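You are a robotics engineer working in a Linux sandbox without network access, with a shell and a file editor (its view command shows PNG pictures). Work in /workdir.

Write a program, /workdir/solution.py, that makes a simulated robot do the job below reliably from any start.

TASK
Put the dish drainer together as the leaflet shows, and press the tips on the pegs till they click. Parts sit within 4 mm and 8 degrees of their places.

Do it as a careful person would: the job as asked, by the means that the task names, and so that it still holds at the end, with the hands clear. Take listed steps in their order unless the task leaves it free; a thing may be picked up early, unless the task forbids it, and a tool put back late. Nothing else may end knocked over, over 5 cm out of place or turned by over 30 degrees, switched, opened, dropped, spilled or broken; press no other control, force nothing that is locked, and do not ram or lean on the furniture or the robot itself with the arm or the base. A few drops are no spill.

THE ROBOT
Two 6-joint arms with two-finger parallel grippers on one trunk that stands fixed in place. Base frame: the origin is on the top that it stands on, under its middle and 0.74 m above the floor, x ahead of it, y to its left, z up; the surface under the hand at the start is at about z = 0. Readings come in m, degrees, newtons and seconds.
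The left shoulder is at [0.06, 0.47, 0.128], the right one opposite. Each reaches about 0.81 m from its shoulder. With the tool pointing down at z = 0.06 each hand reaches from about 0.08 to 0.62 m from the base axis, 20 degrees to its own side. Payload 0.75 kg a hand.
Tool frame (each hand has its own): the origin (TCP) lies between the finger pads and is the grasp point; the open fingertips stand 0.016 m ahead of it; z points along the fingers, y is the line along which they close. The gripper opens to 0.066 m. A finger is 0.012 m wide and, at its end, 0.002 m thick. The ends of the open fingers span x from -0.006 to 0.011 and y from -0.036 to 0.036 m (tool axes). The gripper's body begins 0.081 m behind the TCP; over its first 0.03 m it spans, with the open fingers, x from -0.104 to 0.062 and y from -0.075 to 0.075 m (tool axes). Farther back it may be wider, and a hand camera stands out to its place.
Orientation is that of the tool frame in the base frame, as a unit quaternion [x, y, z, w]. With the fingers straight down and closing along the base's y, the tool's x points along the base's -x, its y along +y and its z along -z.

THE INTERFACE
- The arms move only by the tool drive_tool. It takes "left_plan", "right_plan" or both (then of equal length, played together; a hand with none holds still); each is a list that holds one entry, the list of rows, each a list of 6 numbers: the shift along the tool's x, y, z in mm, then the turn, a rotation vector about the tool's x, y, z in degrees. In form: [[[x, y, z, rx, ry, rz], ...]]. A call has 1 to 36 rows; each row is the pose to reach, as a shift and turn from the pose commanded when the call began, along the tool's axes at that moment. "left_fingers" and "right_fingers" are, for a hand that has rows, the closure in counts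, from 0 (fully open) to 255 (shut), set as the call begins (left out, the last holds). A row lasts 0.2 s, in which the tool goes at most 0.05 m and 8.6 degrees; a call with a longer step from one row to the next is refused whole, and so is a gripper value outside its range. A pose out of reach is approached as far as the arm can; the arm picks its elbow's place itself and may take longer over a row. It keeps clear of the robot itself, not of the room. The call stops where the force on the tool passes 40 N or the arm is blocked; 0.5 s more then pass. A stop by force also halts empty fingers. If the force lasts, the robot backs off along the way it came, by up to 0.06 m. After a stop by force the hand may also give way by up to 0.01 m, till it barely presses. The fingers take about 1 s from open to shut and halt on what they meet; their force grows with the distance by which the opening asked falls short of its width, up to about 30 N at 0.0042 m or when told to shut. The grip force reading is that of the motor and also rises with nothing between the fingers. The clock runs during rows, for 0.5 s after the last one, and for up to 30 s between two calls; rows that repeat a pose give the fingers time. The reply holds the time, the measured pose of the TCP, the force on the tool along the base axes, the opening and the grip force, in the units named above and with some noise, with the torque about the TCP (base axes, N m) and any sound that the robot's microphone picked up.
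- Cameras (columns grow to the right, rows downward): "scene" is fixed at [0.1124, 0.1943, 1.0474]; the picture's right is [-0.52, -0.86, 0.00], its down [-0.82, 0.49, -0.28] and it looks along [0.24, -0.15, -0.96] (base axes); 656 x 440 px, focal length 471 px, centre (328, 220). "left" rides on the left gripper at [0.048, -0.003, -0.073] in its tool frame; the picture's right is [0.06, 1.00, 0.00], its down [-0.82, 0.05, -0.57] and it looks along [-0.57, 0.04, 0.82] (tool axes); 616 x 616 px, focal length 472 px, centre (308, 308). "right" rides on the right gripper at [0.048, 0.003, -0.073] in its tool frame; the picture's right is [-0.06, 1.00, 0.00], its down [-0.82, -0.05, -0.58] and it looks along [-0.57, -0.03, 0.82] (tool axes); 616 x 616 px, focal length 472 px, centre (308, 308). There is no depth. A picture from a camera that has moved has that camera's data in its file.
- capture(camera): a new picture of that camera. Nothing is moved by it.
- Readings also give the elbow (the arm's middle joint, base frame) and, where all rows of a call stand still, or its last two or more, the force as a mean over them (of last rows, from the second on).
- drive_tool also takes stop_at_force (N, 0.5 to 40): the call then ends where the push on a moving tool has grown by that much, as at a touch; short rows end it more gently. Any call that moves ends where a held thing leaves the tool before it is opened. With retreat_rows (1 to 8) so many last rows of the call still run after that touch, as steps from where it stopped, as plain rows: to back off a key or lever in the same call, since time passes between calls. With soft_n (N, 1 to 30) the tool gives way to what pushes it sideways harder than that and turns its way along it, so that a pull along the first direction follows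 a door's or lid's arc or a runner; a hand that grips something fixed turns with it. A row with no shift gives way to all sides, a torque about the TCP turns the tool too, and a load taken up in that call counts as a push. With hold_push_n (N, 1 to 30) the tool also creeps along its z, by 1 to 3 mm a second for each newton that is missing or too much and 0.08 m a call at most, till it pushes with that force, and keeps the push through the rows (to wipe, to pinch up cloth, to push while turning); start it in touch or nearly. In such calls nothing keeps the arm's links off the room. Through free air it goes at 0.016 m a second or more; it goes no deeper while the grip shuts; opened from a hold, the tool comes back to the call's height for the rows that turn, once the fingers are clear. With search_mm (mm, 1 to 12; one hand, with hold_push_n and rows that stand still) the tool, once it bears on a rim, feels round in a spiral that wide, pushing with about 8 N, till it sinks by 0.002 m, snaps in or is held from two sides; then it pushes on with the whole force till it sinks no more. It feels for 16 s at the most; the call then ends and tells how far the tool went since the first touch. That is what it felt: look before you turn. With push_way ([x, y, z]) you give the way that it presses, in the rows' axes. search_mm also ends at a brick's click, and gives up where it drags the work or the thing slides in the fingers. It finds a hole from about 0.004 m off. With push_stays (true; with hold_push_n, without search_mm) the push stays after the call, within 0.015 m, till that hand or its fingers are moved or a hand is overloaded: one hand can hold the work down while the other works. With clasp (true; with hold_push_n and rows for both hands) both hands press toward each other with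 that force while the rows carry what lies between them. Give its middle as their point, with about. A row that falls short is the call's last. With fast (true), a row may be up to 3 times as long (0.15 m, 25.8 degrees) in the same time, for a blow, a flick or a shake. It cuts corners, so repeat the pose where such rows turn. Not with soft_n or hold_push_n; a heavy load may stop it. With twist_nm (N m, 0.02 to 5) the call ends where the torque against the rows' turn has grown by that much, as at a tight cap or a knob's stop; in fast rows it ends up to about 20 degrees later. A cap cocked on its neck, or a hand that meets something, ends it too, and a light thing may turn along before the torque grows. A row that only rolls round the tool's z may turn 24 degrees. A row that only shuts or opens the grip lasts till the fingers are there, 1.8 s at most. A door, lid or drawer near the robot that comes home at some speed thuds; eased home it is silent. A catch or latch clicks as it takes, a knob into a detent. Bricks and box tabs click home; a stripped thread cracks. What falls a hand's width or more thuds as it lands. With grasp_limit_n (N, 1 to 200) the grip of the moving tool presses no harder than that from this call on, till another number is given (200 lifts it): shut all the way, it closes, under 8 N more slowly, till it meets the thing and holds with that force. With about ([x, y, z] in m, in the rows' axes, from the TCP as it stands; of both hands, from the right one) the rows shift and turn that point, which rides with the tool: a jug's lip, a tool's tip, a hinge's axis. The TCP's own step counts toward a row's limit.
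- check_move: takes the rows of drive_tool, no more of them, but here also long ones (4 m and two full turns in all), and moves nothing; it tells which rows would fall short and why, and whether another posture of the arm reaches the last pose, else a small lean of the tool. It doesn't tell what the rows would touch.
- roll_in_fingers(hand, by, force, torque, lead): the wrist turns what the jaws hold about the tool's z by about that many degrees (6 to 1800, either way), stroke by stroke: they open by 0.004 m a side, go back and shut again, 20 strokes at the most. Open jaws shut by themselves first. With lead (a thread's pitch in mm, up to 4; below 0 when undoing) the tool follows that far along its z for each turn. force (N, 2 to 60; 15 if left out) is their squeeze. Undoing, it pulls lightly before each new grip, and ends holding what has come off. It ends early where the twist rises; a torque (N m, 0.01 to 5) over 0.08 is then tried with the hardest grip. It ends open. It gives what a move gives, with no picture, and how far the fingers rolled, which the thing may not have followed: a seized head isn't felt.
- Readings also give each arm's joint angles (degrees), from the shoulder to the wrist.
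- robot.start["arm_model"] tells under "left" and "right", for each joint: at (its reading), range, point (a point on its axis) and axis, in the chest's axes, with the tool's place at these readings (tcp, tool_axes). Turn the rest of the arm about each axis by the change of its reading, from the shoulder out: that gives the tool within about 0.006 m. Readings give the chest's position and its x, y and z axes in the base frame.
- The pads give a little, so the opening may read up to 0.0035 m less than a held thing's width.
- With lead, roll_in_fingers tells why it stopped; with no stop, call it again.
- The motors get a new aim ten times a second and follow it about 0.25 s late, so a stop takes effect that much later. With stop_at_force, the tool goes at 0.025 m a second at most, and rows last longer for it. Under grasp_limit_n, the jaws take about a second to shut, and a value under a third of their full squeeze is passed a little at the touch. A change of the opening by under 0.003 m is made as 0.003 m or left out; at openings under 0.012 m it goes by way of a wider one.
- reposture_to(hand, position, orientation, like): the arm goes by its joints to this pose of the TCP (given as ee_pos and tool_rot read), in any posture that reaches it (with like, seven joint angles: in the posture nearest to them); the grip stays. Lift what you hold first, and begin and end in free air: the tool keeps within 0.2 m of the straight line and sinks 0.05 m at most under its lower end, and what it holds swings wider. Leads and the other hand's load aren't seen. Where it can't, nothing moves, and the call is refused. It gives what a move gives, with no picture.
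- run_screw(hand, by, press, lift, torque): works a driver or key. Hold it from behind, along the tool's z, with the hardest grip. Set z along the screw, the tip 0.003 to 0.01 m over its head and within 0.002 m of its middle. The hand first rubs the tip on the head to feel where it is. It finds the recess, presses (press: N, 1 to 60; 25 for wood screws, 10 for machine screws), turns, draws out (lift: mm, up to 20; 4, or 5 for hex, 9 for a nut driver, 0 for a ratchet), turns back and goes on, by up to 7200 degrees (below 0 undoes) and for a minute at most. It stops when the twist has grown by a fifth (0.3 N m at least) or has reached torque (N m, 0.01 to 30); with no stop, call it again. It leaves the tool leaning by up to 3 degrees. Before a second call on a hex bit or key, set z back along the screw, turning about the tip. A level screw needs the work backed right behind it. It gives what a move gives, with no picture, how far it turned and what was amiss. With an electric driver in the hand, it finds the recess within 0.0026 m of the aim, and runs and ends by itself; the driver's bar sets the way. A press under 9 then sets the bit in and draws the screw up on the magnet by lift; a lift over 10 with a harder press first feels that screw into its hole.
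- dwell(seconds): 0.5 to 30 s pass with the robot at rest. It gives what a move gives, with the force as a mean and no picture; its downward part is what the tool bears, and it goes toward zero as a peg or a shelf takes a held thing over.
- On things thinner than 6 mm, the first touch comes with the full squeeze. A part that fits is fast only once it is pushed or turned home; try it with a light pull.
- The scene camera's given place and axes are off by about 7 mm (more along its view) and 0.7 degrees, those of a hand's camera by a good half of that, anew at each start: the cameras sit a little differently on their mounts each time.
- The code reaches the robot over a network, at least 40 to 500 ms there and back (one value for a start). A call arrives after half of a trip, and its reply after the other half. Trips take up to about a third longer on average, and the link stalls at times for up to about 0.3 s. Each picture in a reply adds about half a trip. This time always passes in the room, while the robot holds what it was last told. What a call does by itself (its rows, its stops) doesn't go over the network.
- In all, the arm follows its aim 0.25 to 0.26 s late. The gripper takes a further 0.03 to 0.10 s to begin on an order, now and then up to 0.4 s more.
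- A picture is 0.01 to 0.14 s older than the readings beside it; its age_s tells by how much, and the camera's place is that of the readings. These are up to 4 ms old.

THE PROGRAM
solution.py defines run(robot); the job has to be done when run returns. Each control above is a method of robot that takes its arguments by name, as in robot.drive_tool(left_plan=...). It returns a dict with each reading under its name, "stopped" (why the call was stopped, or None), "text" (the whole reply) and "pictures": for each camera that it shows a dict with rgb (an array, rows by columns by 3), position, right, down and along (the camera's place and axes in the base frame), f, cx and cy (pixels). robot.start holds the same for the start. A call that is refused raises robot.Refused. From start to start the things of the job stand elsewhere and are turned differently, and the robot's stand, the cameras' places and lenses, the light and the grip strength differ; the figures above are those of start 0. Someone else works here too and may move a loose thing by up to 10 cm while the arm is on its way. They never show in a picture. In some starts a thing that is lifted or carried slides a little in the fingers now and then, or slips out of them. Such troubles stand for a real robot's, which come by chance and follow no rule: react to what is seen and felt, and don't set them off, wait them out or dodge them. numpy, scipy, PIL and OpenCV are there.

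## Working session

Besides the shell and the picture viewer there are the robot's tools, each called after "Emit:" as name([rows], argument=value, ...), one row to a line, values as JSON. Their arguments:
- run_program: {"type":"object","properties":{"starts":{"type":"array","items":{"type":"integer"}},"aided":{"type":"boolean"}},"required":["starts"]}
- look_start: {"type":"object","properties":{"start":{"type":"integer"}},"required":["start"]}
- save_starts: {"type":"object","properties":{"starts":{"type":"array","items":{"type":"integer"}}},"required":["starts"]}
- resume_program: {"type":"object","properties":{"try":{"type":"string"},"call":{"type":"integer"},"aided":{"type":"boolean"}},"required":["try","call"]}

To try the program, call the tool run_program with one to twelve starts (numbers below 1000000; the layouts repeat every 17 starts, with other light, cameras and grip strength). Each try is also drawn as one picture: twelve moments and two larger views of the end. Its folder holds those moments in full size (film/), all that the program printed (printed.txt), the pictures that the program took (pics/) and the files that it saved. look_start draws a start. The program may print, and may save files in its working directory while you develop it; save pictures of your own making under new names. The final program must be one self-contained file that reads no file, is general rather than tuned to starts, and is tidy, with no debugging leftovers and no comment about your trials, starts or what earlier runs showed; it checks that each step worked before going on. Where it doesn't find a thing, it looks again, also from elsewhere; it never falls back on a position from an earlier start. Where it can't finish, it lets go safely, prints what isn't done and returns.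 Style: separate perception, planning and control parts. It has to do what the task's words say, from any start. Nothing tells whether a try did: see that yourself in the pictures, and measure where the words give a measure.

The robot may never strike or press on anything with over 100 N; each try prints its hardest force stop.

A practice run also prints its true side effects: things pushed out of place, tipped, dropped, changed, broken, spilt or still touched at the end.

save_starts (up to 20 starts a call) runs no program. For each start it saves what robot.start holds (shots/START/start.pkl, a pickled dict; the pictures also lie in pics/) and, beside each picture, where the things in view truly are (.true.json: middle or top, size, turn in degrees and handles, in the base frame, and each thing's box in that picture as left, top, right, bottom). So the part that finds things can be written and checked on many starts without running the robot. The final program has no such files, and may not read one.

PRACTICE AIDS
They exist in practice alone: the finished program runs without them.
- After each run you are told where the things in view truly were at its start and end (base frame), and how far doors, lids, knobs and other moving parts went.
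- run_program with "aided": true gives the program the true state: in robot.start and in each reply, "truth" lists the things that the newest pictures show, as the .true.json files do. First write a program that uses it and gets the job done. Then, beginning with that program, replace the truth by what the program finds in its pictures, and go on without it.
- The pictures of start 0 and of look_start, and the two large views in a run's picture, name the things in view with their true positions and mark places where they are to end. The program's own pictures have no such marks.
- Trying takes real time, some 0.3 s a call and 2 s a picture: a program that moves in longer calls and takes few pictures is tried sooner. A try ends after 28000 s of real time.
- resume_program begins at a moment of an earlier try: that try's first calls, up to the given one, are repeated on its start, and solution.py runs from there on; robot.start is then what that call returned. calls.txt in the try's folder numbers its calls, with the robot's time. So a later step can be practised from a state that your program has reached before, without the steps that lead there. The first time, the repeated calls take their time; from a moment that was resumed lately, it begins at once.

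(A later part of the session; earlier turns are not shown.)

Emit:
run_program(starts=[87,88,89,90,91,92,93,94,95,96,97,98], aided=false)

```text
start 87: the program ran to its end; ended at 812 s after 457 calls; force stops 0; side effects: none; picture: runs/054_start87/film.png
truly, at the start (base frame, m): drainer base middle [0.249, 0.063, 0.017], turned 11.0 degrees; tall plate hoop middle [0.327, 0.381, 0.072], turned -96.0 degrees; tall plate hoop middle [0.319, 0.302, 0.072], turned -96.0 degrees; low plate hoop middle [0.332, 0.421, 0.054], turned -96.0 degrees; low plate hoop middle [0.323, 0.341, 0.054], turned -96.0 degrees; glass peg middle [0.457, -0.128, 0.077], turned -90.0 degrees; glass peg middle [0.457, -0.173, 0.077], turned -90.0 degrees; glass peg middle [0.456, -0.218, 0.077], turned -90.0 degrees; cutlery cup middle [0.335, -0.384, 0.045], turned -79.0 degrees; cup divider middle [0.456, -0.267, 0.074], turned -90.0 degrees; peg tip middle [0.291, -0.264, 0.011], turned 83.0 degrees; peg tip middle [0.304, -0.137, 0.011], turned -143.0 degrees; peg tip middle [0.317, -0.225, 0.011], turned 72.0 degrees; peg holder middle [0.456, -0.203, 0.021], turned -90.0 degrees; hoop holder middle [0.325, 0.361, 0.021], turned -96.0 degrees; drainer leaflet middle [0.635, 0.102, 0.133], turned -97.0 degrees
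truly, at the end (base frame, m): drainer base middle [0.249, 0.063, 0.017], turned 11.0 degrees; tall plate hoop middle [0.127, 0.038, 0.068], turned -168.0 degrees; tall plate hoop middle [0.159, 0.045, 0.068], turned -168.0 degrees; low plate hoop middle [0.224, 0.058, 0.05], turned -169.0 degrees; low plate hoop middle [0.191, 0.052, 0.05], turned -169.0 degrees; glass peg middle [0.368, 0.03, 0.073], turned -78.0 degrees; glass peg middle [0.289, 0.02, 0.073], turned -64.0 degrees; glass peg middle [0.269, 0.118, 0.073], turned -53.0 degrees; cutlery cup middle [0.345, 0.122, 0.059], turned -169.0 degrees; cup divider middle [0.345, 0.121, 0.074], turned -169.0 degrees; peg tip middle [0.289, 0.02, 0.133], turned 108.0 degrees; peg tip middle [0.269, 0.118, 0.133], turned -133.0 degrees; peg tip middle [0.368, 0.03, 0.133], turned 129.0 degrees; hoop holder middle [0.323, 0.363, 0.021], turned -97.0 degrees; carbon cartridge middle [0.4, -0.745, 0.056], turned -90.0 degrees; peg holder middle [0.454, -0.205, 0.021], turned -90.0 degrees
Setback: the tip 3 isn't where it was.
The drainer is put together.

start 88: the program ran to its end; ended at 726 s after 431 calls; force stops 0; side effects: none; picture: runs/054_start88/film.png
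truly, at the start (base frame, m): drainer base middle [0.302, -0.012, 0.017], turned -90.0 degrees; tall plate hoop middle [0.342, 0.349, 0.072], turned -109.0 degrees; tall plate hoop middle [0.316, 0.274, 0.072], turned -109.0 degrees; low plate hoop middle [0.355, 0.387, 0.054], turned -109.0 degrees; low plate hoop middle [0.329, 0.312, 0.054], turned -109.0 degrees; glass peg middle [0.504, -0.176, 0.077], turned -88.0 degrees; glass peg middle [0.506, -0.221, 0.077], turned -88.0 degrees; glass peg middle [0.508, -0.266, 0.077], turned -88.0 degrees; cutlery cup middle [0.214, -0.391, 0.045], turned 32.0 degrees; cup divider middle [0.51, -0.315, 0.074], turned -88.0 degrees; peg tip middle [0.417, -0.386, 0.011], turned 167.0 degrees; peg tip middle [0.379, -0.5, 0.011], turned -91.0 degrees; peg tip middle [0.37, -0.232, 0.011], turned -178.0 degrees; carbon cartridge middle [0.4, -0.795, 0.056], turned -90.0 degrees; sediment cartridge middle [0.38, -0.865, 0.056], turned -90.0 degrees; mineral cartridge middle [0.36, -0.935, 0.056], turned -90.0 degrees
truly, at the end (base frame, m): drainer base middle [0.302, -0.012, 0.017], turned -90.0 degrees; tall plate hoop middle [0.301, 0.112, 0.068], turned -89.0 degrees; tall plate hoop middle [0.301, 0.08, 0.068], turned -90.0 degrees; low plate hoop middle [0.301, 0.047, 0.05], turned -90.0 degrees; low plate hoop middle [0.301, 0.014, 0.05], turned -90.0 degrees; glass peg middle [0.351, -0.043, 0.073], turned -61.0 degrees; glass peg middle [0.252, -0.042, 0.073], turned -75.0 degrees; glass peg middle [0.247, -0.123, 0.073], turned -60.0 degrees; cutlery cup middle [0.34, -0.117, 0.059], turned 91.0 degrees; cup divider middle [0.34, -0.117, 0.074], turned -89.0 degrees; peg tip middle [0.351, -0.043, 0.133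], turned 149.0 degrees; peg tip middle [0.247, -0.123, 0.133], turned -32.0 degrees; peg tip middle [0.252, -0.042, 0.133], turned -150.0 degrees; hoop holder middle [0.332, 0.333, 0.021], turned -108.0 degrees; peg holder middle [0.506, -0.251, 0.021], turned -88.0 degrees
The drainer is put together.

start 89: the program ran to its end; ended at 900 s after 450 calls; force stops 0; side effects: none; picture: runs/054_start89/film.png
truly, at the start (base frame, m): drainer base middle [0.263, -0.002, 0.017], turned 91.0 degrees; tall plate hoop middle [0.269, 0.294, 0.072], turned -108.0 degrees; tall plate hoop middle [0.245, 0.218, 0.072], turned -108.0 degrees; low plate hoop middle [0.257, 0.256, 0.054], turned -108.0 degrees; glass peg middle [0.374, -0.239, 0.077], turned -99.0 degrees; glass peg middle [0.367, -0.283, 0.077], turned -99.0 degrees; glass peg middle [0.359, -0.327, 0.077], turned -99.0 degrees; cutlery cup middle [0.477, -0.245, 0.045], turned 38.0 degrees; cup divider middle [0.352, -0.376, 0.074], turned -99.0 degrees; peg tip middle [0.198, -0.354, 0.011], turned -60.0 degrees; peg tip middle [0.447, -0.108, 0.011], turned -84.0 degrees; peg tip middle [0.401, -0.137, 0.011], turned 165.0 degrees; drainer leaflet middle [0.595, 0.096, 0.133], turned -84.0 degrees; peg holder middle [0.362, -0.313, 0.021], turned -99.0 degrees; hoop holder middle [0.263, 0.275, 0.021], turned -108.0 degrees
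truly, at the end (base frame, m): drainer base middle [0.263, -0.002, 0.017], turned 91.0 degrees; tall plate hoop middle [0.265, -0.125, 0.068], turned 91.0 degrees; tall plate hoop middle [0.265, -0.094, 0.068], turned -89.0 degrees; low plate hoop middle [0.264, -0.061, 0.05], turned -89.0 degrees; low plate hoop middle [0.263, -0.028, 0.05], turned 92.0 degrees; glass peg middle [0.212, 0.027, 0.073], turned -73.0 degrees; glass peg middle [0.312, 0.029, 0.073], turned -57.0 degrees; glass peg middle [0.315, 0.109, 0.073], turned -54.0 degrees; cutlery cup middle [0.222, 0.103, 0.059], turned 92.0 degrees; cup divider middle [0.221, 0.103, 0.074], turned -89.0 degrees; peg tip middle [0.315, 0.109, 0.133], turned 166.0 degrees; peg tip middle [0.312, 0.029, 0.133], turned -37.0 degrees; peg tip middle [0.212, 0.027, 0.133], turned 90.0 degrees; peg holder middle [0.36, -0.312, 0.021], turned -99.0 degrees; hoop holder middle [0.261, 0.276, 0.021], turned -109.0 degrees
Setback: the tip 3 isn't where it was.
The drainer is put together.

start 90: the program ran to its end; ended at 948 s after 458 calls; force stops 0; side effects: none; picture: runs/054_start90/film.png
truly, at the start (base frame, m): drainer base middle [0.226, -0.033, 0.017], turned -178.0 degrees; tall plate hoop middle [0.285, 0.231, 0.072], turned -66.0 degrees; tall plate hoop middle [0.318, 0.158, 0.072], turned -66.0 degrees; low plate hoop middle [0.269, 0.268, 0.054], turned -66.0 degrees; low plate hoop middle [0.302, 0.195, 0.054], turned -66.0 degrees; glass peg middle [0.435, -0.265, 0.077], turned -103.0 degrees; glass peg middle [0.426, -0.309, 0.077], turned -103.0 degrees; glass peg middle [0.416, -0.353, 0.077], turned -103.0 degrees; cutlery cup middle [0.322, -0.558, 0.045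], turned -9.0 degrees; cup divider middle [0.405, -0.401, 0.074], turned -103.0 degrees; peg tip middle [0.316, -0.289, 0.011], turned -2.0 degrees; peg tip middle [0.632, -0.236, 0.011], turned 9.0 degrees; peg tip middle [0.227, -0.219, 0.011], turned -77.0 degrees; peg holder middle [0.419, -0.339, 0.021], turned -103.0 degrees; hoop holder middle [0.293, 0.213, 0.021], turned -66.0 degrees; drainer leaflet middle [0.598, 0.05, 0.133], turned -110.0 degrees
truly, at the end (base frame, m): drainer base middle [0.226, -0.033, 0.017], turned -178.0 degrees; tall plate hoop middle [0.35, -0.029, 0.068], turned -178.0 degrees; tall plate hoop middle [0.317, -0.03, 0.068], turned -178.0 degrees; low plate hoop middle [0.285, -0.031, 0.05], turned -178.0 degrees; low plate hoop middle [0.251, -0.032, 0.05], turned -178.0 degrees; glass peg middle [0.114, 0.018, 0.073], turned -73.0 degrees; glass peg middle [0.194, 0.016, 0.073], turned -73.0 degrees; glass peg middle [0.198, -0.084, 0.073], turned -58.0 degrees; cutlery cup middle [0.122, -0.075, 0.059], turned -178.0 degrees; cup divider middle [0.122, -0.075, 0.074], turned -178.0 degrees; peg tip middle [0.194, 0.016, 0.133], turned 44.0 degrees; peg tip middle [0.198, -0.084, 0.133], turned 71.0 degrees; peg tip middle [0.114, 0.018, 0.133], turned -61.0 degrees; peg holder middle [0.417, -0.339, 0.021], turned -103.0 degrees; hoop holder middle [0.293, 0.213, 0.021], turned -66.0 degrees
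The drainer is put together.

start 91: the program ran to its end; ended at 812 s after 458 calls; force stops 0; side effects: none; picture: runs/054_start91/film.png
truly, at the start (base frame, m): drainer base middle [0.263, 0.06, 0.017], turned 151.0 degrees; tall plate hoop middle [0.293, 0.362, 0.072], turned -120.0 degrees; tall plate hoop middle [0.253, 0.292, 0.072], turned -120.0 degrees; low plate hoop middle [0.313, 0.396, 0.054], turned -120.0 degrees; glass peg middle [0.399, -0.164, 0.077], turned -103.0 degrees; glass peg middle [0.388, -0.207, 0.077], turned -103.0 degrees; glass peg middle [0.378, -0.251, 0.077], turned -103.0 degrees; cutlery cup middle [0.469, -0.432, 0.045], turned -70.0 degrees; cup divider middle [0.367, -0.299, 0.074], turned -103.0 degrees; peg tip middle [0.509, -0.012, 0.011], turned -175.0 degrees; peg tip middle [0.574, -0.219, 0.011], turned -6.0 degrees; peg tip middle [0.197, -0.171, 0.011], turned -137.0 degrees; peg holder middle [0.382, -0.236, 0.021], turned -103.0 degrees; hoop holder middle [0.283, 0.344, 0.021], turned -120.0 degrees; drainer leaflet middle [0.647, 0.041, 0.133], turned -89.0 degrees
truly, at the end (base frame, m): drainer base middle [0.263, 0.06, 0.017], turned 151.0 degrees; tall plate hoop middle [0.373, -0.001, 0.068], turned 151.0 degrees; tall plate hoop middle [0.344, 0.015, 0.068], turned 151.0 degrees; low plate hoop middle [0.316, 0.03, 0.05], turned 151.0 degrees; low plate hoop middle [0.286, 0.048, 0.05], turned 151.0 degrees; glass peg middle [0.213, 0.03, 0.073], turned -74.0 degrees; glass peg middle [0.261, 0.118, 0.073], turned -59.0 degrees; glass peg middle [0.193, 0.162, 0.073], turned -60.0 degrees; cutlery cup middle [0.153, 0.078, 0.059], turned -29.0 degrees; cup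 divider middle [0.153, 0.079, 0.074], turned -29.0 degrees; peg tip middle [0.261, 0.118, 0.133], turned -143.0 degrees; peg tip middle [0.193, 0.162, 0.133], turned 26.0 degrees; peg tip middle [0.213, 0.031, 0.133], turned 119.0 degrees; hoop holder middle [0.281, 0.346, 0.021], turned -120.0 degrees; peg holder middle [0.382, -0.238, 0.021], turned -103.0 degrees
The drainer is put together.

start 92: the program ran to its end; ended at 727 s after 453 calls; force stops 0; side effects: none; picture: runs/054_start92/film.png
truly, at the start (base frame, m): drainer base middle [0.319, 0.036, 0.017], turned -91.0 degrees; tall plate hoop middle [0.274, 0.372, 0.072], turned -80.0 degrees; tall plate hoop middle [0.287, 0.293, 0.072], turned -80.0 degrees; low plate hoop middle [0.267, 0.412, 0.054], turned -80.0 degrees; low plate hoop middle [0.281, 0.333, 0.054], turned -80.0 degrees; glass peg middle [0.429, -0.197, 0.077], turned -65.0 degrees; glass peg middle [0.448, -0.238, 0.077], turned -65.0 degrees; glass peg middle [0.468, -0.278, 0.077], turned -65.0 degrees; cutlery cup middle [0.173, -0.339, 0.045], turned 85.0 degrees; cup divider middle [0.489, -0.323, 0.074], turned -65.0 degrees; peg tip middle [0.501, -0.114, 0.011], turned -166.0 degrees; peg tip middle [0.175, -0.171, 0.011], turned -88.0 degrees; peg tip middle [0.311, -0.241, 0.011], turned 133.0 degrees; peg holder middle [0.461, -0.265, 0.021], turned -65.0 degrees; hoop holder middle [0.277, 0.352, 0.021], turned -80.0 degrees; drainer leaflet middle [0.637, 0.095, 0.133], turned -90.0 degrees
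truly, at the end (base frame, m): drainer base middle [0.319, 0.036, 0.017], turned -91.0 degrees; tall plate hoop middle [0.32, 0.161, 0.068], turned -91.0 degrees; tall plate hoop middle [0.319, 0.127, 0.068], turned -91.0 degrees; low plate hoop middle [0.32, 0.095, 0.05], turned -90.0 degrees; low plate hoop middle [0.319, 0.062, 0.05], turned -91.0 degrees; glass peg middle [0.268, 0.006, 0.073], turned -76.0 degrees; glass peg middle [0.262, -0.073, 0.073], turned -30.0 degrees; glass peg middle [0.369, 0.005, 0.073], turned -61.0 degrees; cutlery cup middle [0.356, -0.069, 0.059], turned 89.0 degrees; cup divider middle [0.356, -0.069, 0.074], turned 89.0 degrees; peg tip middle [0.369, 0.005, 0.133], turned -153.0 degrees; peg tip middle [0.262, -0.073, 0.133], turned -104.0 degrees; peg tip middle [0.268, 0.006, 0.133], turned 57.0 degrees; hoop holder middle [0.276, 0.353, 0.021], turned -81.0 degrees; carbon cartridge middle [0.4, -0.745, 0.056], turned -90.0 degrees; peg holder middle [0.459, -0.266, 0.021], turned -64.0 degrees
The drainer is put together.

start 93: the program ran to its end; ended at 747 s after 446 calls; force stops 0; side effects: none; picture: runs/054_start93/film.png
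truly, at the start (base frame, m): drainer base middle [0.336, 0.055, 0.017], turned -96.0 degrees; tall plate hoop middle [0.38, 0.359, 0.072], turned -74.0 degrees; tall plate hoop middle [0.403, 0.282, 0.072], turned -74.0 degrees; low plate hoop middle [0.369, 0.397, 0.054], turned -74.0 degrees; low plate hoop middle [0.391, 0.321, 0.054], turned -74.0 degrees; glass peg middle [0.485, -0.218, 0.077], turned -116.0 degrees; glass peg middle [0.465, -0.258, 0.077], turned -116.0 degrees; glass peg middle [0.446, -0.299, 0.077], turned -116.0 degrees; cutlery cup middle [0.146, -0.07, 0.045], turned 178.0 degrees; cup divider middle [0.424, -0.343, 0.074], turned -116.0 degrees; peg tip middle [0.244, -0.201, 0.011], turned -29.0 degrees; peg tip middle [0.463, -0.415, 0.011], turned 6.0 degrees; peg tip middle [0.185, -0.368, 0.011], turned -107.0 degrees; peg holder middle [0.452, -0.285, 0.021], turned -116.0 degrees; drainer leaflet middle [0.61, 0.101, 0.133], turned -87.0 degrees; hoop holder middle [0.386, 0.34, 0.021], turned -74.0 degrees
truly, at the end (base frame, m): drainer base middle [0.336, 0.055, 0.017], turned -96.0 degrees; tall plate hoop middle [0.35, 0.18, 0.068], turned -97.0 degrees; tall plate hoop middle [0.347, 0.147, 0.068], turned -96.0 degrees; low plate hoop middle [0.343, 0.114, 0.05], turned -96.0 degrees; low plate hoop middle [0.339, 0.081, 0.05], turned -97.0 degrees; glass peg middle [0.269, -0.048, 0.073], turned -81.0 degrees; glass peg middle [0.382, 0.02, 0.073], turned -96.0 degrees; glass peg middle [0.284, 0.031, 0.073], turned -69.0 degrees; cutlery cup middle [0.362, -0.053, 0.059], turned 83.0 degrees; cup divider middle [0.362, -0.053, 0.074], turned -97.0 degrees; peg tip middle [0.382, 0.02, 0.133], turned 9.0 degrees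; peg tip middle [0.269, -0.048, 0.134], turned 60.0 degrees; peg tip middle [0.284, 0.031, 0.133], turned 63.0 degrees; hoop holder middle [0.382, 0.341, 0.021], turned -74.0 degrees; peg holder middle [0.451, -0.286, 0.021], turned -117.0 degrees
The drainer is put together.

start 94: the program ran to its end; ended at 1088 s after 529 calls; force stops 0; side effects: none; picture: runs/054_start94/film.png
truly, at the start (base frame, m): drainer base middle [0.237, 0.0, 0.017], turned 10.0 degrees; tall plate hoop middle [0.267, 0.346, 0.072], turned -66.0 degrees; tall plate hoop middle [0.299, 0.273, 0.072], turned -66.0 degrees; low plate hoop middle [0.251, 0.383, 0.054], turned -66.0 degrees; low plate hoop middle [0.283, 0.31, 0.054], turned -66.0 degrees; glass peg middle [0.379, -0.204, 0.077], turned -92.0 degrees; glass peg middle [0.377, -0.249, 0.077], turned -92.0 degrees; glass peg middle [0.376, -0.294, 0.077], turned -92.0 degrees; cutlery cup middle [0.179, -0.298, 0.045], turned 78.0 degrees; cup divider middle [0.374, -0.342, 0.074], turned -92.0 degrees; peg tip middle [0.201, -0.156, 0.011], turned 13.0 degrees; peg tip middle [0.452, -0.269, 0.011], turned -33.0 degrees; peg tip middle [0.243, -0.196, 0.011], turned -139.0 degrees; peg holder middle [0.376, -0.279, 0.021], turned -92.0 degrees; drainer leaflet middle [0.574, 0.018, 0.133], turned -97.0 degrees; hoop holder middle [0.275, 0.328, 0.021], turned -66.0 degrees
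truly, at the end (base frame, m): drainer base middle [0.237, 0.0, 0.017], turned 10.0 degrees; tall plate hoop middle [0.114, -0.021, 0.068], turned -170.0 degrees; tall plate hoop middle [0.149, -0.016, 0.068], turned -170.0 degrees; low plate hoop middle [0.211, -0.005, 0.05], turned -170.0 degrees; low plate hoop middle [0.179, -0.011, 0.05], turned -170.0 degrees; glass peg middle [0.275, -0.045, 0.073], turned -80.0 degrees; glass peg middle [0.355, -0.036, 0.073], turned -67.0 degrees; glass peg middle [0.258, 0.054, 0.073], turned -65.0 degrees; cutlery cup middle [0.335, 0.054, 0.059], turned -171.0 degrees; cup divider middle [0.336, 0.054, 0.074], turned -171.0 degrees; peg tip middle [0.258, 0.054, 0.133], turned 23.0 degrees; peg tip middle [0.355, -0.036, 0.133], turned -8.0 degrees; peg tip middle [0.275, -0.045, 0.133], turned -129.0 degrees; hoop holder middle [0.273, 0.328, 0.021], turned -65.0 degrees; peg holder middle [0.376, -0.28, 0.021], turned -92.0 degrees; carbon cartridge middle [0.35, -0.795, 0.056], turned -90.0 degrees
The drainer is put together.

start 95: the program ran to its end; ended at 889 s after 479 calls; force stops 0; side effects: none; picture: runs/054_start95/film.png
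truly, at the start (base frame, m): drainer base middle [0.228, -0.036, 0.017], turned 87.0 degrees; tall plate hoop middle [0.34, 0.335, 0.072], turned -114.0 degrees; tall plate hoop middle [0.308, 0.262, 0.072], turned -114.0 degrees; low plate hoop middle [0.356, 0.372, 0.054], turned -114.0 degrees; low plate hoop middle [0.324, 0.298, 0.054], turned -114.0 degrees; glass peg middle [0.417, -0.187, 0.077], turned -75.0 degrees; glass peg middle [0.429, -0.231, 0.077], turned -75.0 degrees; glass peg middle [0.441, -0.274, 0.077], turned -75.0 degrees; cutlery cup middle [0.211, -0.294, 0.045], turned 29.0 degrees; cup divider middle [0.454, -0.321, 0.074], turned -75.0 degrees; peg tip middle [0.324, -0.246, 0.011], turned -88.0 degrees; peg tip middle [0.423, 0.114, 0.011], turned -12.0 degrees; peg tip middle [0.54, -0.291, 0.011], turned -87.0 degrees; drainer leaflet middle [0.599, 0.072, 0.133], turned -88.0 degrees; hoop holder middle [0.332, 0.317, 0.021], turned -114.0 degrees; peg holder middle [0.437, -0.26, 0.021], turned -75.0 degrees
truly, at the end (base frame, m): drainer base middle [0.228, -0.036, 0.017], turned 87.0 degrees; tall plate hoop middle [0.222, -0.16, 0.068], turned -93.0 degrees; tall plate hoop middle [0.223, -0.13, 0.068], turned -93.0 degrees; low plate hoop middle [0.227, -0.062, 0.05], turned -93.0 degrees; low plate hoop middle [0.225, -0.095, 0.05], turned -94.0 degrees; glass peg middle [0.18, -0.003, 0.073], turned -63.0 degrees; glass peg middle [0.28, -0.008, 0.073], turned -48.0 degrees; glass peg middle [0.289, 0.071, 0.073], turned -48.0 degrees; cutlery cup middle [0.195, 0.072, 0.059], turned 88.0 degrees; cup divider middle [0.195, 0.071, 0.074], turned -91.0 degrees; peg tip middle [0.18, -0.003, 0.133], turned -66.0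 degrees; peg tip middle [0.289, 0.071, 0.133], turned -29.0 degrees; peg tip middle [0.28, -0.008, 0.133], turned -105.0 degrees; hoop holder middle [0.331, 0.316, 0.021], turned -114.0 degrees; peg holder middle [0.436, -0.261, 0.021], turned -75.0 degrees
The drainer is put together.

start 96: the program ran to its end; ended at 999 s after 554 calls; force stops 0; side effects: none; picture: runs/054_start96/film.png
truly, at the start (base frame, m): drainer base middle [0.253, 0.029, 0.017], turned -13.0 degrees; tall plate hoop middle [0.461, 0.297, 0.072], turned -100.0 degrees; tall plate hoop middle [0.447, 0.218, 0.072], turned -100.0 degrees; low plate hoop middle [0.468, 0.336, 0.054], turned -100.0 degrees; low plate hoop middle [0.454, 0.258, 0.054], turned -100.0 degrees; glass peg middle [0.449, -0.185, 0.077], turned -83.0 degrees; glass peg middle [0.455, -0.229, 0.077], turned -83.0 degrees; glass peg middle [0.46, -0.274, 0.077], turned -83.0 degrees; cutlery cup middle [0.196, -0.167, 0.045], turned 129.0 degrees; cup divider middle [0.466, -0.323, 0.074], turned -83.0 degrees; peg tip middle [0.356, -0.366, 0.011], turned 65.0 degrees; peg tip middle [0.486, 0.061, 0.011], turned -48.0 degrees; peg tip middle [0.47, -0.042, 0.011], turned -168.0 degrees; peg holder middle [0.459, -0.259, 0.021], turned -83.0 degrees; hoop holder middle [0.458, 0.277, 0.021], turned -100.0 degrees; drainer leaflet middle [0.664, 0.105, 0.133], turned -89.0 degrees
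truly, at the end (base frame, m): drainer base middle [0.253, 0.029, 0.017], turned -13.0 degrees; tall plate hoop middle [0.128, 0.059, 0.068], turned 167.0 degrees; tall plate hoop middle [0.164, 0.051, 0.068], turned 167.0 degrees; low plate hoop middle [0.196, 0.043, 0.05], turned -13.0 degrees; low plate hoop middle [0.228, 0.036, 0.05], turned 166.0 degrees; glass peg middle [0.271, -0.026, 0.073], turned -73.0 degrees; glass peg middle [0.348, -0.05, 0.073], turned -58.0 degrees; glass peg middle [0.294, 0.071, 0.073], turned -46.0 degrees; cutlery cup middle [0.365, 0.043, 0.059], turned 167.0 degrees; cup divider middle [0.365, 0.043, 0.074], turned 167.0 degrees; peg tip middle [0.271, -0.026, 0.133], turned 112.0 degrees; peg tip middle [0.294, 0.071, 0.133], turned -75.0 degrees; peg tip middle [0.348, -0.05, 0.133], turned -151.0 degrees; hoop holder middle [0.46, 0.276, 0.021], turned -101.0 degrees; peg holder middle [0.457, -0.26, 0.021], turned -83.0 degrees
Setback: the hoop 1 has left the fingers.
Setback: the hoop 4 isn't where it was.
The drainer is put together.

start 97: the program ran to its end; ended at 1002 s after 503 calls; force stops 0; side effects: none; picture: runs/054_start97/film.png
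truly, at the start (base frame, m): drainer base middle [0.369, 0.048, 0.017], turned 85.0 degrees; tall plate hoop middle [0.282, 0.35, 0.072], turned -77.0 degrees; tall plate hoop middle [0.3, 0.273, 0.072], turned -77.0 degrees; low plate hoop middle [0.273, 0.389, 0.054], turned -77.0 degrees; low plate hoop middle [0.291, 0.312, 0.054], turned -77.0 degrees; glass peg middle [0.437, -0.176, 0.077], turned -92.0 degrees; glass peg middle [0.435, -0.221, 0.077], turned -92.0 degrees; glass peg middle [0.433, -0.266, 0.077], turned -92.0 degrees; cutlery cup middle [0.444, -0.44, 0.045], turned -7.0 degrees; cup divider middle [0.431, -0.315, 0.074], turned -92.0 degrees; peg tip middle [0.656, -0.241, 0.011], turned 179.0 degrees; peg tip middle [0.296, -0.42, 0.011], turned 91.0 degrees; peg tip middle [0.243, -0.38, 0.011], turned -120.0 degrees; peg holder middle [0.434, -0.251, 0.021], turned -92.0 degrees; hoop holder middle [0.286, 0.331, 0.021], turned -77.0 degrees; drainer leaflet middle [0.648, 0.043, 0.133], turned -87.0 degrees
truly, at the end (base frame, m): drainer base middle [0.369, 0.048, 0.017], turned 85.0 degrees; tall plate hoop middle [0.36, -0.044, 0.068], turned 85.0 degrees; tall plate hoop middle [0.357, -0.078, 0.068], turned -95.0 degrees; low plate hoop middle [0.363, -0.011, 0.05], turned -96.0 degrees; low plate hoop middle [0.366, 0.022, 0.05], turned -95.0 degrees; glass peg middle [0.421, 0.073, 0.073], turned -49.0 degrees; glass peg middle [0.322, 0.082, 0.073], turned -51.0 degrees; glass peg middle [0.434, 0.152, 0.073], turned -141.0 degrees; cutlery cup middle [0.341, 0.156, 0.059], turned 85.0 degrees; cup divider middle [0.341, 0.157, 0.074], turned -95.0 degrees; peg tip middle [0.421, 0.073, 0.133], turned -155.0 degrees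; peg tip middle [0.322, 0.082, 0.133], turned -4.0 degrees; peg tip middle [0.434, 0.152, 0.133], turned -35.0 degrees; hoop holder middle [0.285, 0.331, 0.021], turned -77.0 degrees; carbon cartridge middle [0.4, -0.745, 0.056], turned -90.0 degrees; peg holder middle [0.433, -0.251, 0.021], turned -92.0 degrees
The drainer is put together.

start 98: the program ran to its end; ended at 774 s after 440 calls; force stops 0; side effects: none; picture: runs/054_start98/film.png
truly, at the start (base frame, m): drainer base middle [0.223, 0.057, 0.017], turned -90.0 degrees; tall plate hoop middle [0.303, 0.354, 0.072], turned -120.0 degrees; tall plate hoop middle [0.263, 0.285, 0.072], turned -120.0 degrees; low plate hoop middle [0.283, 0.319, 0.054], turned -120.0 degrees; glass peg middle [0.295, -0.177, 0.077], turned -53.0 degrees; glass peg middle [0.322, -0.213, 0.077], turned -53.0 degrees; glass peg middle [0.349, -0.249, 0.077], turned -53.0 degrees; cutlery cup middle [0.285, -0.47, 0.045], turned -84.0 degrees; cup divider middle [0.379, -0.288, 0.074], turned -53.0 degrees; peg tip middle [0.213, -0.189, 0.011], turned 1.0 degrees; peg tip middle [0.387, -0.028, 0.011], turned -101.0 degrees; peg tip middle [0.27, -0.378, 0.011], turned 69.0 degrees; drainer leaflet middle [0.535, 0.113, 0.133], turned -89.0 degrees; peg holder middle [0.34, -0.237, 0.021], turned -53.0 degrees; hoop holder middle [0.293, 0.337, 0.021], turned -120.0 degrees
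truly, at the end (base frame, m): drainer base middle [0.223, 0.057, 0.017], turned -90.0 degrees; tall plate hoop middle [0.222, 0.185, 0.068], turned -90.0 degrees; tall plate hoop middle [0.222, 0.149, 0.068], turned -90.0 degrees; low plate hoop middle [0.223, 0.116, 0.05], turned -90.0 degrees; low plate hoop middle [0.223, 0.082, 0.05], turned -90.0 degrees; glass peg middle [0.173, 0.026, 0.073], turned -75.0 degrees; glass peg middle [0.168, -0.054, 0.073], turned -30.0 degrees; glass peg middle [0.273, 0.027, 0.073], turned -60.0 degrees; cutlery cup middle [0.262, -0.048, 0.059], turned -89.0 degrees; cup divider middle [0.262, -0.047, 0.074], turned 91.0 degrees; peg tip middle [0.168, -0.054, 0.133], turned 15.0 degrees; peg tip middle [0.173, 0.026, 0.133], turned -71.0 degrees; peg tip middle [0.273, 0.027, 0.133], turned 98.0 degrees; hoop holder middle [0.292, 0.337, 0.021], turned -120.0 degrees; peg holder middle [0.338, -0.239, 0.021], turned -53.0 degrees
The drainer is put together.
```

```bash
cd /workdir; cmp solution.py old/final2/solution.py && echo same; ls runs | grep 054; ls runs/054_start96; cat > dev/chk054.py <<'E'
import numpy as np
D={
87:[(249,63,11),(127,38,-168),(159,45,-168),(224,58,-169),(191,52,-169),(368,30),(289,20),(269,118),(345,122,-169),(345,121,-169),(289,20),(269,118),(368,30)],
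88:[(302,-12,-90),(301,112,-89),(301,80,-90),(301,47,-90),(301,14,-90),(351,-43),(252,-42),(247,-123),(340,-117,91),(340,-117,-89),(351,-43),(247,-123),(252,-42)],
89:[(263,-2,91),(265,-125,91),(265,-94,-89),(264,-61,-89),(263,-28,92),(212,27),(312,29),(315,109),(222,103,92),(221,103,-89),(315,109),(312,29),(212,27)],
90:[(226,-33,-178),(350,-29,-178),(317,-30,-178),(285,-31,-178),(251,-32,-178),(114,18),(194,16),(198,-84),(122,-75,-178),(122,-75,-178),(194,16),(198,-84),(114,18)],
91:[(263,60,151),(373,-1,151),(344,15,151),(316,30,151),(286,48,151),(213,30),(261,118),(193,162),(153,78,-29),(153,79,-29),(261,118),(193,162),(213,31)],
92:[(319,36,-91),(320,161,-91),(319,127,-91),(320,95,-90),(319,62,-91),(268,6),(262,-73),(369,5),(356,-69,89),(356,-69,89),(369,5),(262,-73),(268,6)],
93:[(336,55,-96),(350,180,-97),(347,147,-96),(343,114,-96),(339,81,-97),(269,-48),(382,20),(284,31),(362,-53,83),(362,-53,-97),(382,20),(269,-48),(284,31)],
94:[(237,0,10),(114,-21,-170),(149,-16,-170),(211,-5,-170),(179,-11,-170),(275,-45),(355,-36),(258,54),(335,54,-171),(336,54,-171),(258,54),(355,-36),(275,-45)],
95:[(228,-36,87),(222,-160,-93),(223,-130,-93),(227,-62,-93),(225,-95,-94),(180,-3),(280,-8),(289,71),(195,72,88),(195,71,-91),(180,-3),(289,71),(280,-8)],
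96:[(253,29,-13),(128,59,167),(164,51,167),(196,43,-13),(228,36,166),(271,-26),(348,-50),(294,71),(365,43,167),(365,43,167),(271,-26),(294,71),(348,-50)],
97:[(369,48,85),(360,-44,85),(357,-78,-95),(363,-11,-96),(366,22,-95),(421,73),(322,82),(434,152),(341,156,85),(341,157,-95),(421,73),(322,82),(434,152)],
98:[(223,57,-90),(222,185,-90),(222,149,-90),(223,116,-90),(223,82,-90),(173,26),(168,-54),(273,27),(262,-48,-89),(262,-47,91),(168,-54),(173,26),(273,27)]}
P=[(30,50),(30,-50),(110,-55)]
S=[[(-125,0),(-92,0)]]*2+[[(-59,0),(-26,0)]]*2+[P]*3+[[(105,38)]]*2+[P]*3
for s,d in D.items():
    b=d[0];a=np.radians(b[2]);R=np.array([[np.cos(a),np.sin(a)],[-np.sin(a),np.cos(a)]])
    loc=[R@(np.array(p[:2])-b[:2]) for p in d[1:]]
    e=[min(np.linalg.norm(l-np.array(q)) for q in seats) for l,seats in zip(loc,S)]
    t=[abs((p[2]-b[2]+90)%180-90) for p in d[1:] if len(p)>2]
    print(s,' '.join('%.1f'%x for x in e),'| max turn',max(t),'| tall dx',['%.1f'%(l[0]) for l in loc[:2]])
E
python dev/chk054.py; cat runs/054_start96/printed.txt
```

```text
same
054_start87
054_start88
054_start89
054_start90
054_start91
054_start92
054_start93
054_start94
054_start95
054_start96
054_start97
054_start98
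calls.txt
film
film.png
pics
printed.txt
solution.py
87 1.3 0.5 0.5 0.3 0.5 1.1 0.2 1.7 0.7 1.1 0.2 0.5 | max turn 1 | tall dx ['-124.5', '-91.8']
88 1.4 1.0 1.0 1.0 1.4 0.0 1.0 0.0 0.0 1.4 1.0 0.0 | max turn 1 | tall dx ['-124.0', '-92.0']
89 2.0 0.4 0.0 0.5 0.5 0.5 1.1 1.4 2.3 1.1 0.5 0.5 | max turn 1 | tall dx ['-123.0', '-92.0']
90 1.0 1.0 0.1 1.0 0.2 0.3 0.2 0.5 0.5 0.3 0.2 0.2 | max turn 0 | tall dx ['-124.1', '-91.0']
91 0.8 0.7 2.0 0.7 0.9 0.3 0.7 0.4 1.4 0.3 0.7 0.5 | max turn 0 | tall dx ['-125.8', '-92.7']
92 1.2 1.9 0.0 0.5 1.0 0.1 0.5 1.1 1.1 0.5 0.1 1.0 | max turn 1 | tall dx ['-125.0', '-91.0']
93 1.2 1.5 0.9 0.3 1.0 0.6 1.1 0.9 0.9 0.6 1.0 1.1 | max turn 1 | tall dx ['-125.8', '-92.6']
94 0.7 2.6 0.6 0.8 1.0 0.9 0.5 2.0 2.7 0.5 0.9 1.0 | max turn 1 | tall dx ['-124.8', '-89.4']
95 1.0 2.1 0.4 0.1 0.6 0.8 0.3 1.3 0.6 0.6 0.3 0.8 | max turn 2 | tall dx ['-124.1', '-94.1']
96 3.7 1.5 0.9 1.2 0.5 0.7 0.5 1.3 1.3 0.5 0.5 0.7 | max turn 1 | tall dx ['-128.5', '-91.7']
97 1.0 1.8 0.9 0.7 0.7 0.3 1.0 0.7 1.3 0.7 0.3 1.0 | max turn 1 | tall dx ['-92.4', '-126.6']
98 3.2 1.0 0.0 1.0 1.0 1.0 0.0 1.0 1.4 1.0 1.0 0.0 | max turn 1 | tall dx ['-128.0', '-92.0']
Setback: the hoop 1 has left the fingers.
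Setback: the hoop 4 isn't where it was.
The drainer is put together.
```

View /workdir/runs/054_start96/film.png

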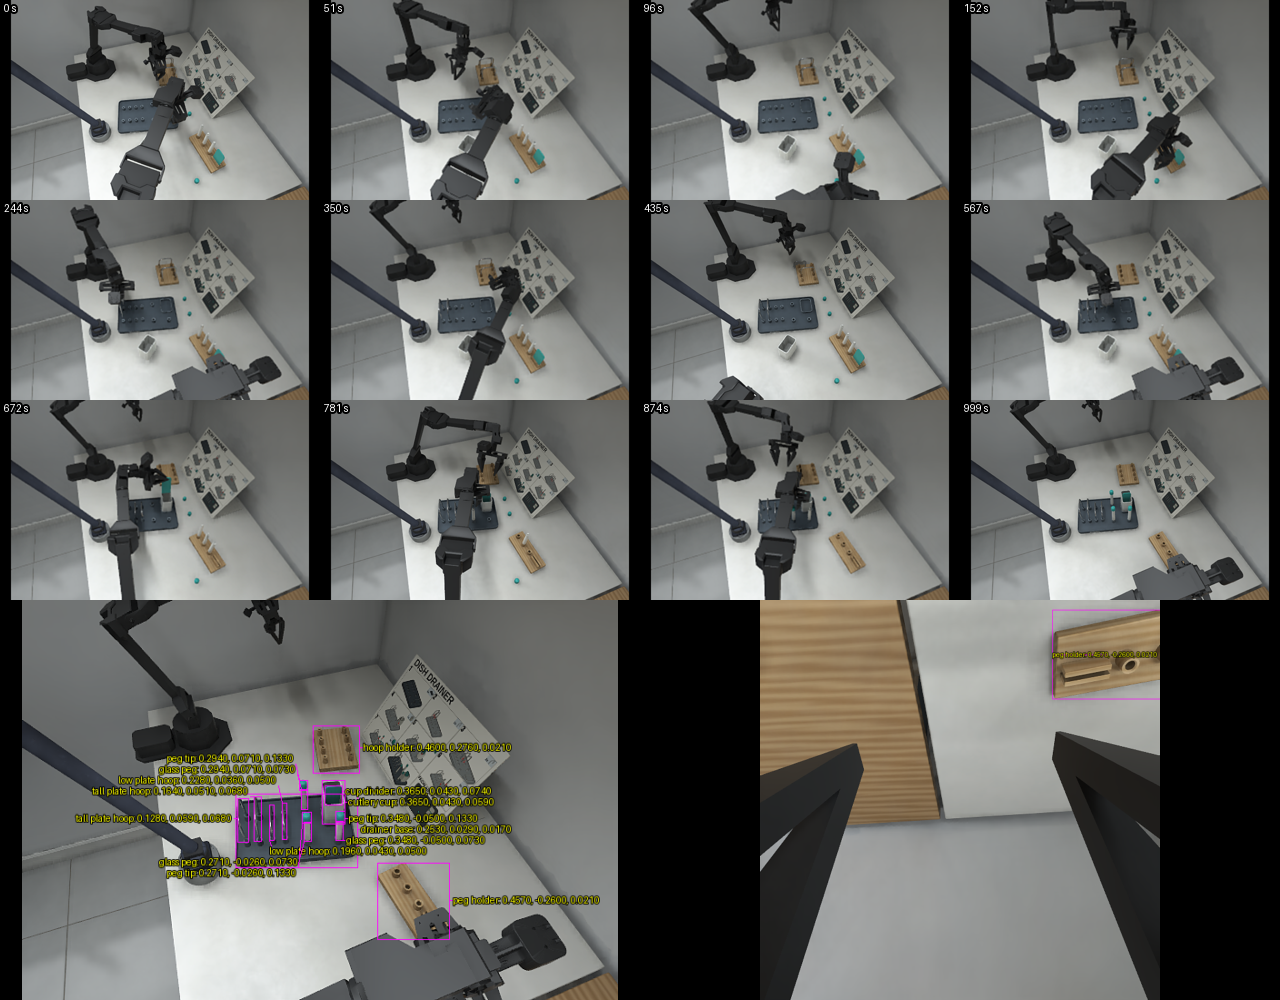

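```bash
cd /workdir; head -c 1500 runs/054_start93/calls.txt; echo; for s in 87 88 89 90 91 92 93 94 95 96 97 98; do echo "$s clicks: $(grep -ci click runs/054_start$s/calls.txt) thuds: $(grep -ci thud runs/054_start$s/calls.txt)"; done; grep -n -i "click" solution.py; ls runs/054_start96/pics | head -80
```

```text
1 4.1 s drive_tool
2 4.9 s reposture_to
3 7.3 s drive_tool
4 8.1 s reposture_to
5 8.2 s capture
6 14.0 s drive_tool
7 14.1 s capture
8 17.6 s drive_tool
9 17.6 s capture
10 22.9 s drive_tool
11 23.0 s capture
12 27.6 s drive_tool
13 27.7 s capture
14 32.9 s drive_tool
15 33.8 s drive_tool
16 33.9 s capture
17 39.0 s drive_tool
18 40.3 s drive_tool
19 40.4 s capture
20 43.5 s drive_tool
21 43.5 s capture
22 46.9 s drive_tool
23 47.0 s capture
24 52.0 s drive_tool
25 55.1 s drive_tool
26 57.5 s drive_tool
27 57.6 s capture
28 62.5 s drive_tool
29 63.7 s drive_tool
30 63.8 s capture
31 68.7 s drive_tool
32 69.5 s drive_tool
33 69.5 s capture
34 74.4 s drive_tool
35 77.2 s drive_tool
36 77.2 s capture
37 77.5 s capture
38 86.4 s drive_tool
39 86.5 s capture
40 88.7 s drive_tool
41 88.7 s capture
42 91.8 s drive_tool
43 91.8 s capture
44 95.9 s drive_tool
45 96.0 s capture
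46 100.4 s drive_tool
47 100.4 s capture
48 105.8 s drive_tool
49 105.8 s capture
50 110.2 s drive_tool
51 110.2 s capture
52 113.2 s drive_tool
53 113.2 s capture
54 117.4 s drive_tool
55 117.5 s capture
56 121.5 s drive_tool
57 121.6 s capture
58 124.5 s drive_tool
59 124.5 s capture
60 128.6 s drive_tool
61 128.6 s capture
62 133.5 s drive_tool
63 134.2 s drive_tool
64 134.3 s capture
65 136.8 s drive_tool
66 136.8 s capture
67 140.1 s drive_tool
68 140.2 s capture
69 140.8 s capture
70 142.5 s drive_tool
71 145.7 s drive_tool
72 145.8 s capture
73 147.2 s drive_tool
74 148.8 s drive_tool
75 150.2 s drive_too
87 clicks: 0 thuds: 0
88 clicks: 0 thuds: 0
89 clicks: 0 thuds: 0
90 clicks: 0 thuds: 0
91 clicks: 0 thuds: 0
92 clicks: 0 thuds: 0
93 clicks: 0 thuds: 0
94 clicks: 0 thuds: 0
95 clicks: 0 thuds: 0
96 clicks: 0 thuds: 0
97 clicks: 0 thuds: 0
98 clicks: 0 thuds: 0
7:Control:     drives the arms, feels the parts into their seats and presses the tips till they click.
945:        self.claims, self.clicks = {side: [] for side in SIDES}, 0
965:        self.clicks += any('snap' in sound or 'click' in sound for sound in sounds)
2236:        self.earlier_clicks, self.prodded = self.world.clicks, None
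2247:    def has_clicked(self):
2248:        return self.snaps and self.world.clicks > self.earlier_clicks
2255:        return self.has_clicked or self.seat.holds(self.world, self.name, tolerance)
2275:        if self.is_loaded and self.has_clicked:
2501:            if not self.has_clicked or world.see_chain(self.crew.look(self.side), self.name, GOOD_SCORE - 0.1) != 0:
2508:            if not self.has_clicked:
2511:        if not self.has_clicked:
2512:            raise Failed(f"the {self.name} doesn't click")
2516:        """Presses the tip till it clicks or is well on. One that catches on the stud is lifted and set anew."""
2555:        """Pushes straight down, harder and harder while the tip goes on. True at the click."""
2564:            if self.has_clicked or caught or astray or arm.force > 34:
2568:        return self.has_clicked
2656:        done = self.errand.seat is seat and (self.errand.has_clicked or self.scout.inspect(self.errand.name, seat))
2685:        """Looks over the whole drainer once more. A tip that has clicked stays on its peg."""
000_left.json
000_left.png
000_right.json
000_right.png
000_scene.json
000_scene.png
007_scene.json
007_scene.png
010_left.json
010_left.png
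012_left.json
012_left.png
016_right.json
016_right.png
019_left.json
019_left.png
023_left.json
023_left.png
026_right.json
026_right.png
028_left.json
028_left.png
031_left.json
031_left.png
033_right.json
033_right.png
036_left.json
036_left.png
038_left.json
038_left.png
041_left.json
041_left.png
043_right.json
043_right.png
047_right.json
047_right.png
051_right.json
051_right.png
053_right.json
053_right.png
060_scene.json
060_scene.png
061_scene.json
061_scene.png
065_left.json
065_left.png
067_left.json
067_left.png
070_left.json
070_left.png
075_right.json
075_right.png
077_left.json
077_left.png
080_right.json
080_right.png
082_right.json
082_right.png
085_right.json
085_right.png
087_right.json
087_right.png
089_right.json
089_right.png
092_right.json
092_right.png
094_right.json
094_right.png
096_right.json
096_right.png
099_right.json
099_right.png
101_left.json
101_left.png
106_left.json
106_left.png
108_left.json
108_left.png
110_left.json
110_left.png
```

```bash
cd /workdir; wc -l src/*; sed -n 1,140p runs/054_start96/calls.txt | cut -c1-170
```

```text
   124 src/a1_geometry.py
    71 src/a2_linkage.py
   348 src/b_shapes.py
   243 src/c_vision.py
   100 src/d_belief.py
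   309 src/e_world.py
   145 src/f_search.py
   187 src/g_planner.py
   260 src/h_grasps.py
   161 src/i_arm.py
   277 src/j_scout.py
   368 src/k_handle.py
   153 src/l_job.py
  2746 total
1 3.5 s drive_tool
2 4.3 s reposture_to
3 9.1 s drive_tool
4 10.5 s drive_tool
5 11.3 s reposture_to
6 11.3 s capture
7 16.4 s drive_tool
8 16.4 s capture
9 19.6 s drive_tool
10 19.6 s capture
11 25.5 s drive_tool
12 26.9 s drive_tool
13 26.9 s capture
14 32.1 s drive_tool
15 32.1 s capture
16 37.4 s drive_tool
17 40.3 s drive_tool
18 40.4 s capture
19 43.5 s drive_tool
20 43.5 s capture
21 47.1 s drive_tool
22 47.1 s capture
23 51.1 s drive_tool
24 51.2 s capture
25 55.0 s drive_tool
26 55.0 s capture
27 58.3 s drive_tool
28 58.4 s capture
29 62.6 s drive_tool
30 62.6 s capture
31 65.3 s drive_tool
32 65.4 s capture
33 68.7 s drive_tool
34 68.8 s capture
35 73.9 s drive_tool
36 76.1 s drive_tool
37 76.1 s capture
38 81.2 s drive_tool
39 82.0 s drive_tool
40 82.1 s capture
41 84.5 s drive_tool
42 84.6 s capture
43 89.4 s drive_tool
44 91.8 s drive_tool
45 96.4 s drive_tool
46 100.6 s drive_tool
47 100.6 s capture
48 100.9 s capture
49 109.5 s drive_tool
50 110.5 s drive_tool
51 110.5 s capture
52 113.2 s drive_tool
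53 113.3 s capture
54 116.5 s drive_tool
55 116.6 s capture
56 121.6 s drive_tool
57 126.2 s drive_tool
58 128.1 s drive_tool
59 128.2 s capture
60 132.1 s drive_tool
61 132.2 s capture
62 134.8 s drive_tool
63 134.8 s capture
64 138.7 s drive_tool
65 138.8 s capture
66 143.0 s drive_tool
67 143.1 s capture
68 146.5 s drive_tool
69 146.5 s capture
70 149.1 s drive_tool
71 149.1 s capture
72 152.1 s drive_tool
73 152.2 s capture
74 154.8 s drive_tool
75 154.9 s capture
76 159.5 s drive_tool
77 159.6 s capture
78 163.6 s drive_tool
79 163.7 s capture
80 166.5 s drive_tool
81 166.6 s capture
82 171.5 s drive_tool
83 174.3 s drive_tool
84 177.3 s drive_tool
85 177.3 s capture
86 179.8 s drive_tool
87 179.9 s capture
88 182.2 s drive_tool
89 182.2 s capture
90 187.6 s drive_tool
91 192.1 s drive_tool
92 193.1 s drive_tool
93 193.1 s capture
94 196.9 s drive_tool
95 197.0 s capture
96 202.1 s drive_tool
97 202.8 s drive_tool
98 202.9 s capture
99 207.3 s drive_tool
100 210.9 s drive_tool
101 211.0 s capture
102 215.7 s drive_tool
103 215.7 s capture
104 216.5 s capture
105 221.4 s drive_tool
106 224.3 s drive_tool
107 225.7 s drive_tool
108 229.9 s drive_tool
109 229.9 s capture
110 231.6 s drive_tool
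111 233.2 s drive_tool
112 234.5 s drive_tool
113 236.5 s drive_tool
114 241.2 s drive_tool
115 243.5 s drive_tool
116 248.8 s drive_tool
117 250.6 s drive_tool
118 250.7 s capture
119 251.2 s capture
120 255.9 s drive_tool
121 256.0 s capture
122 258.4 s drive_tool
123 259.3 s drive_tool
124 260.3 s drive_tool
125 261.8 s drive_tool
126 263.4 s drive_tool
127 263.5 s capture
128 263.9 s capture
129 269.8 s drive_tool
130 269.8 s capture
131 271.1 s drive_tool
132 272.3 s drive_tool
133 274.0 s drive_tool
134 274.1 s capture
135 274.6 s capture
136 275.1 s capture
137 276.3 s drive_tool
138 280.9 s drive_tool
139 280.9 s capture
140 282.6 s drive_tool
```

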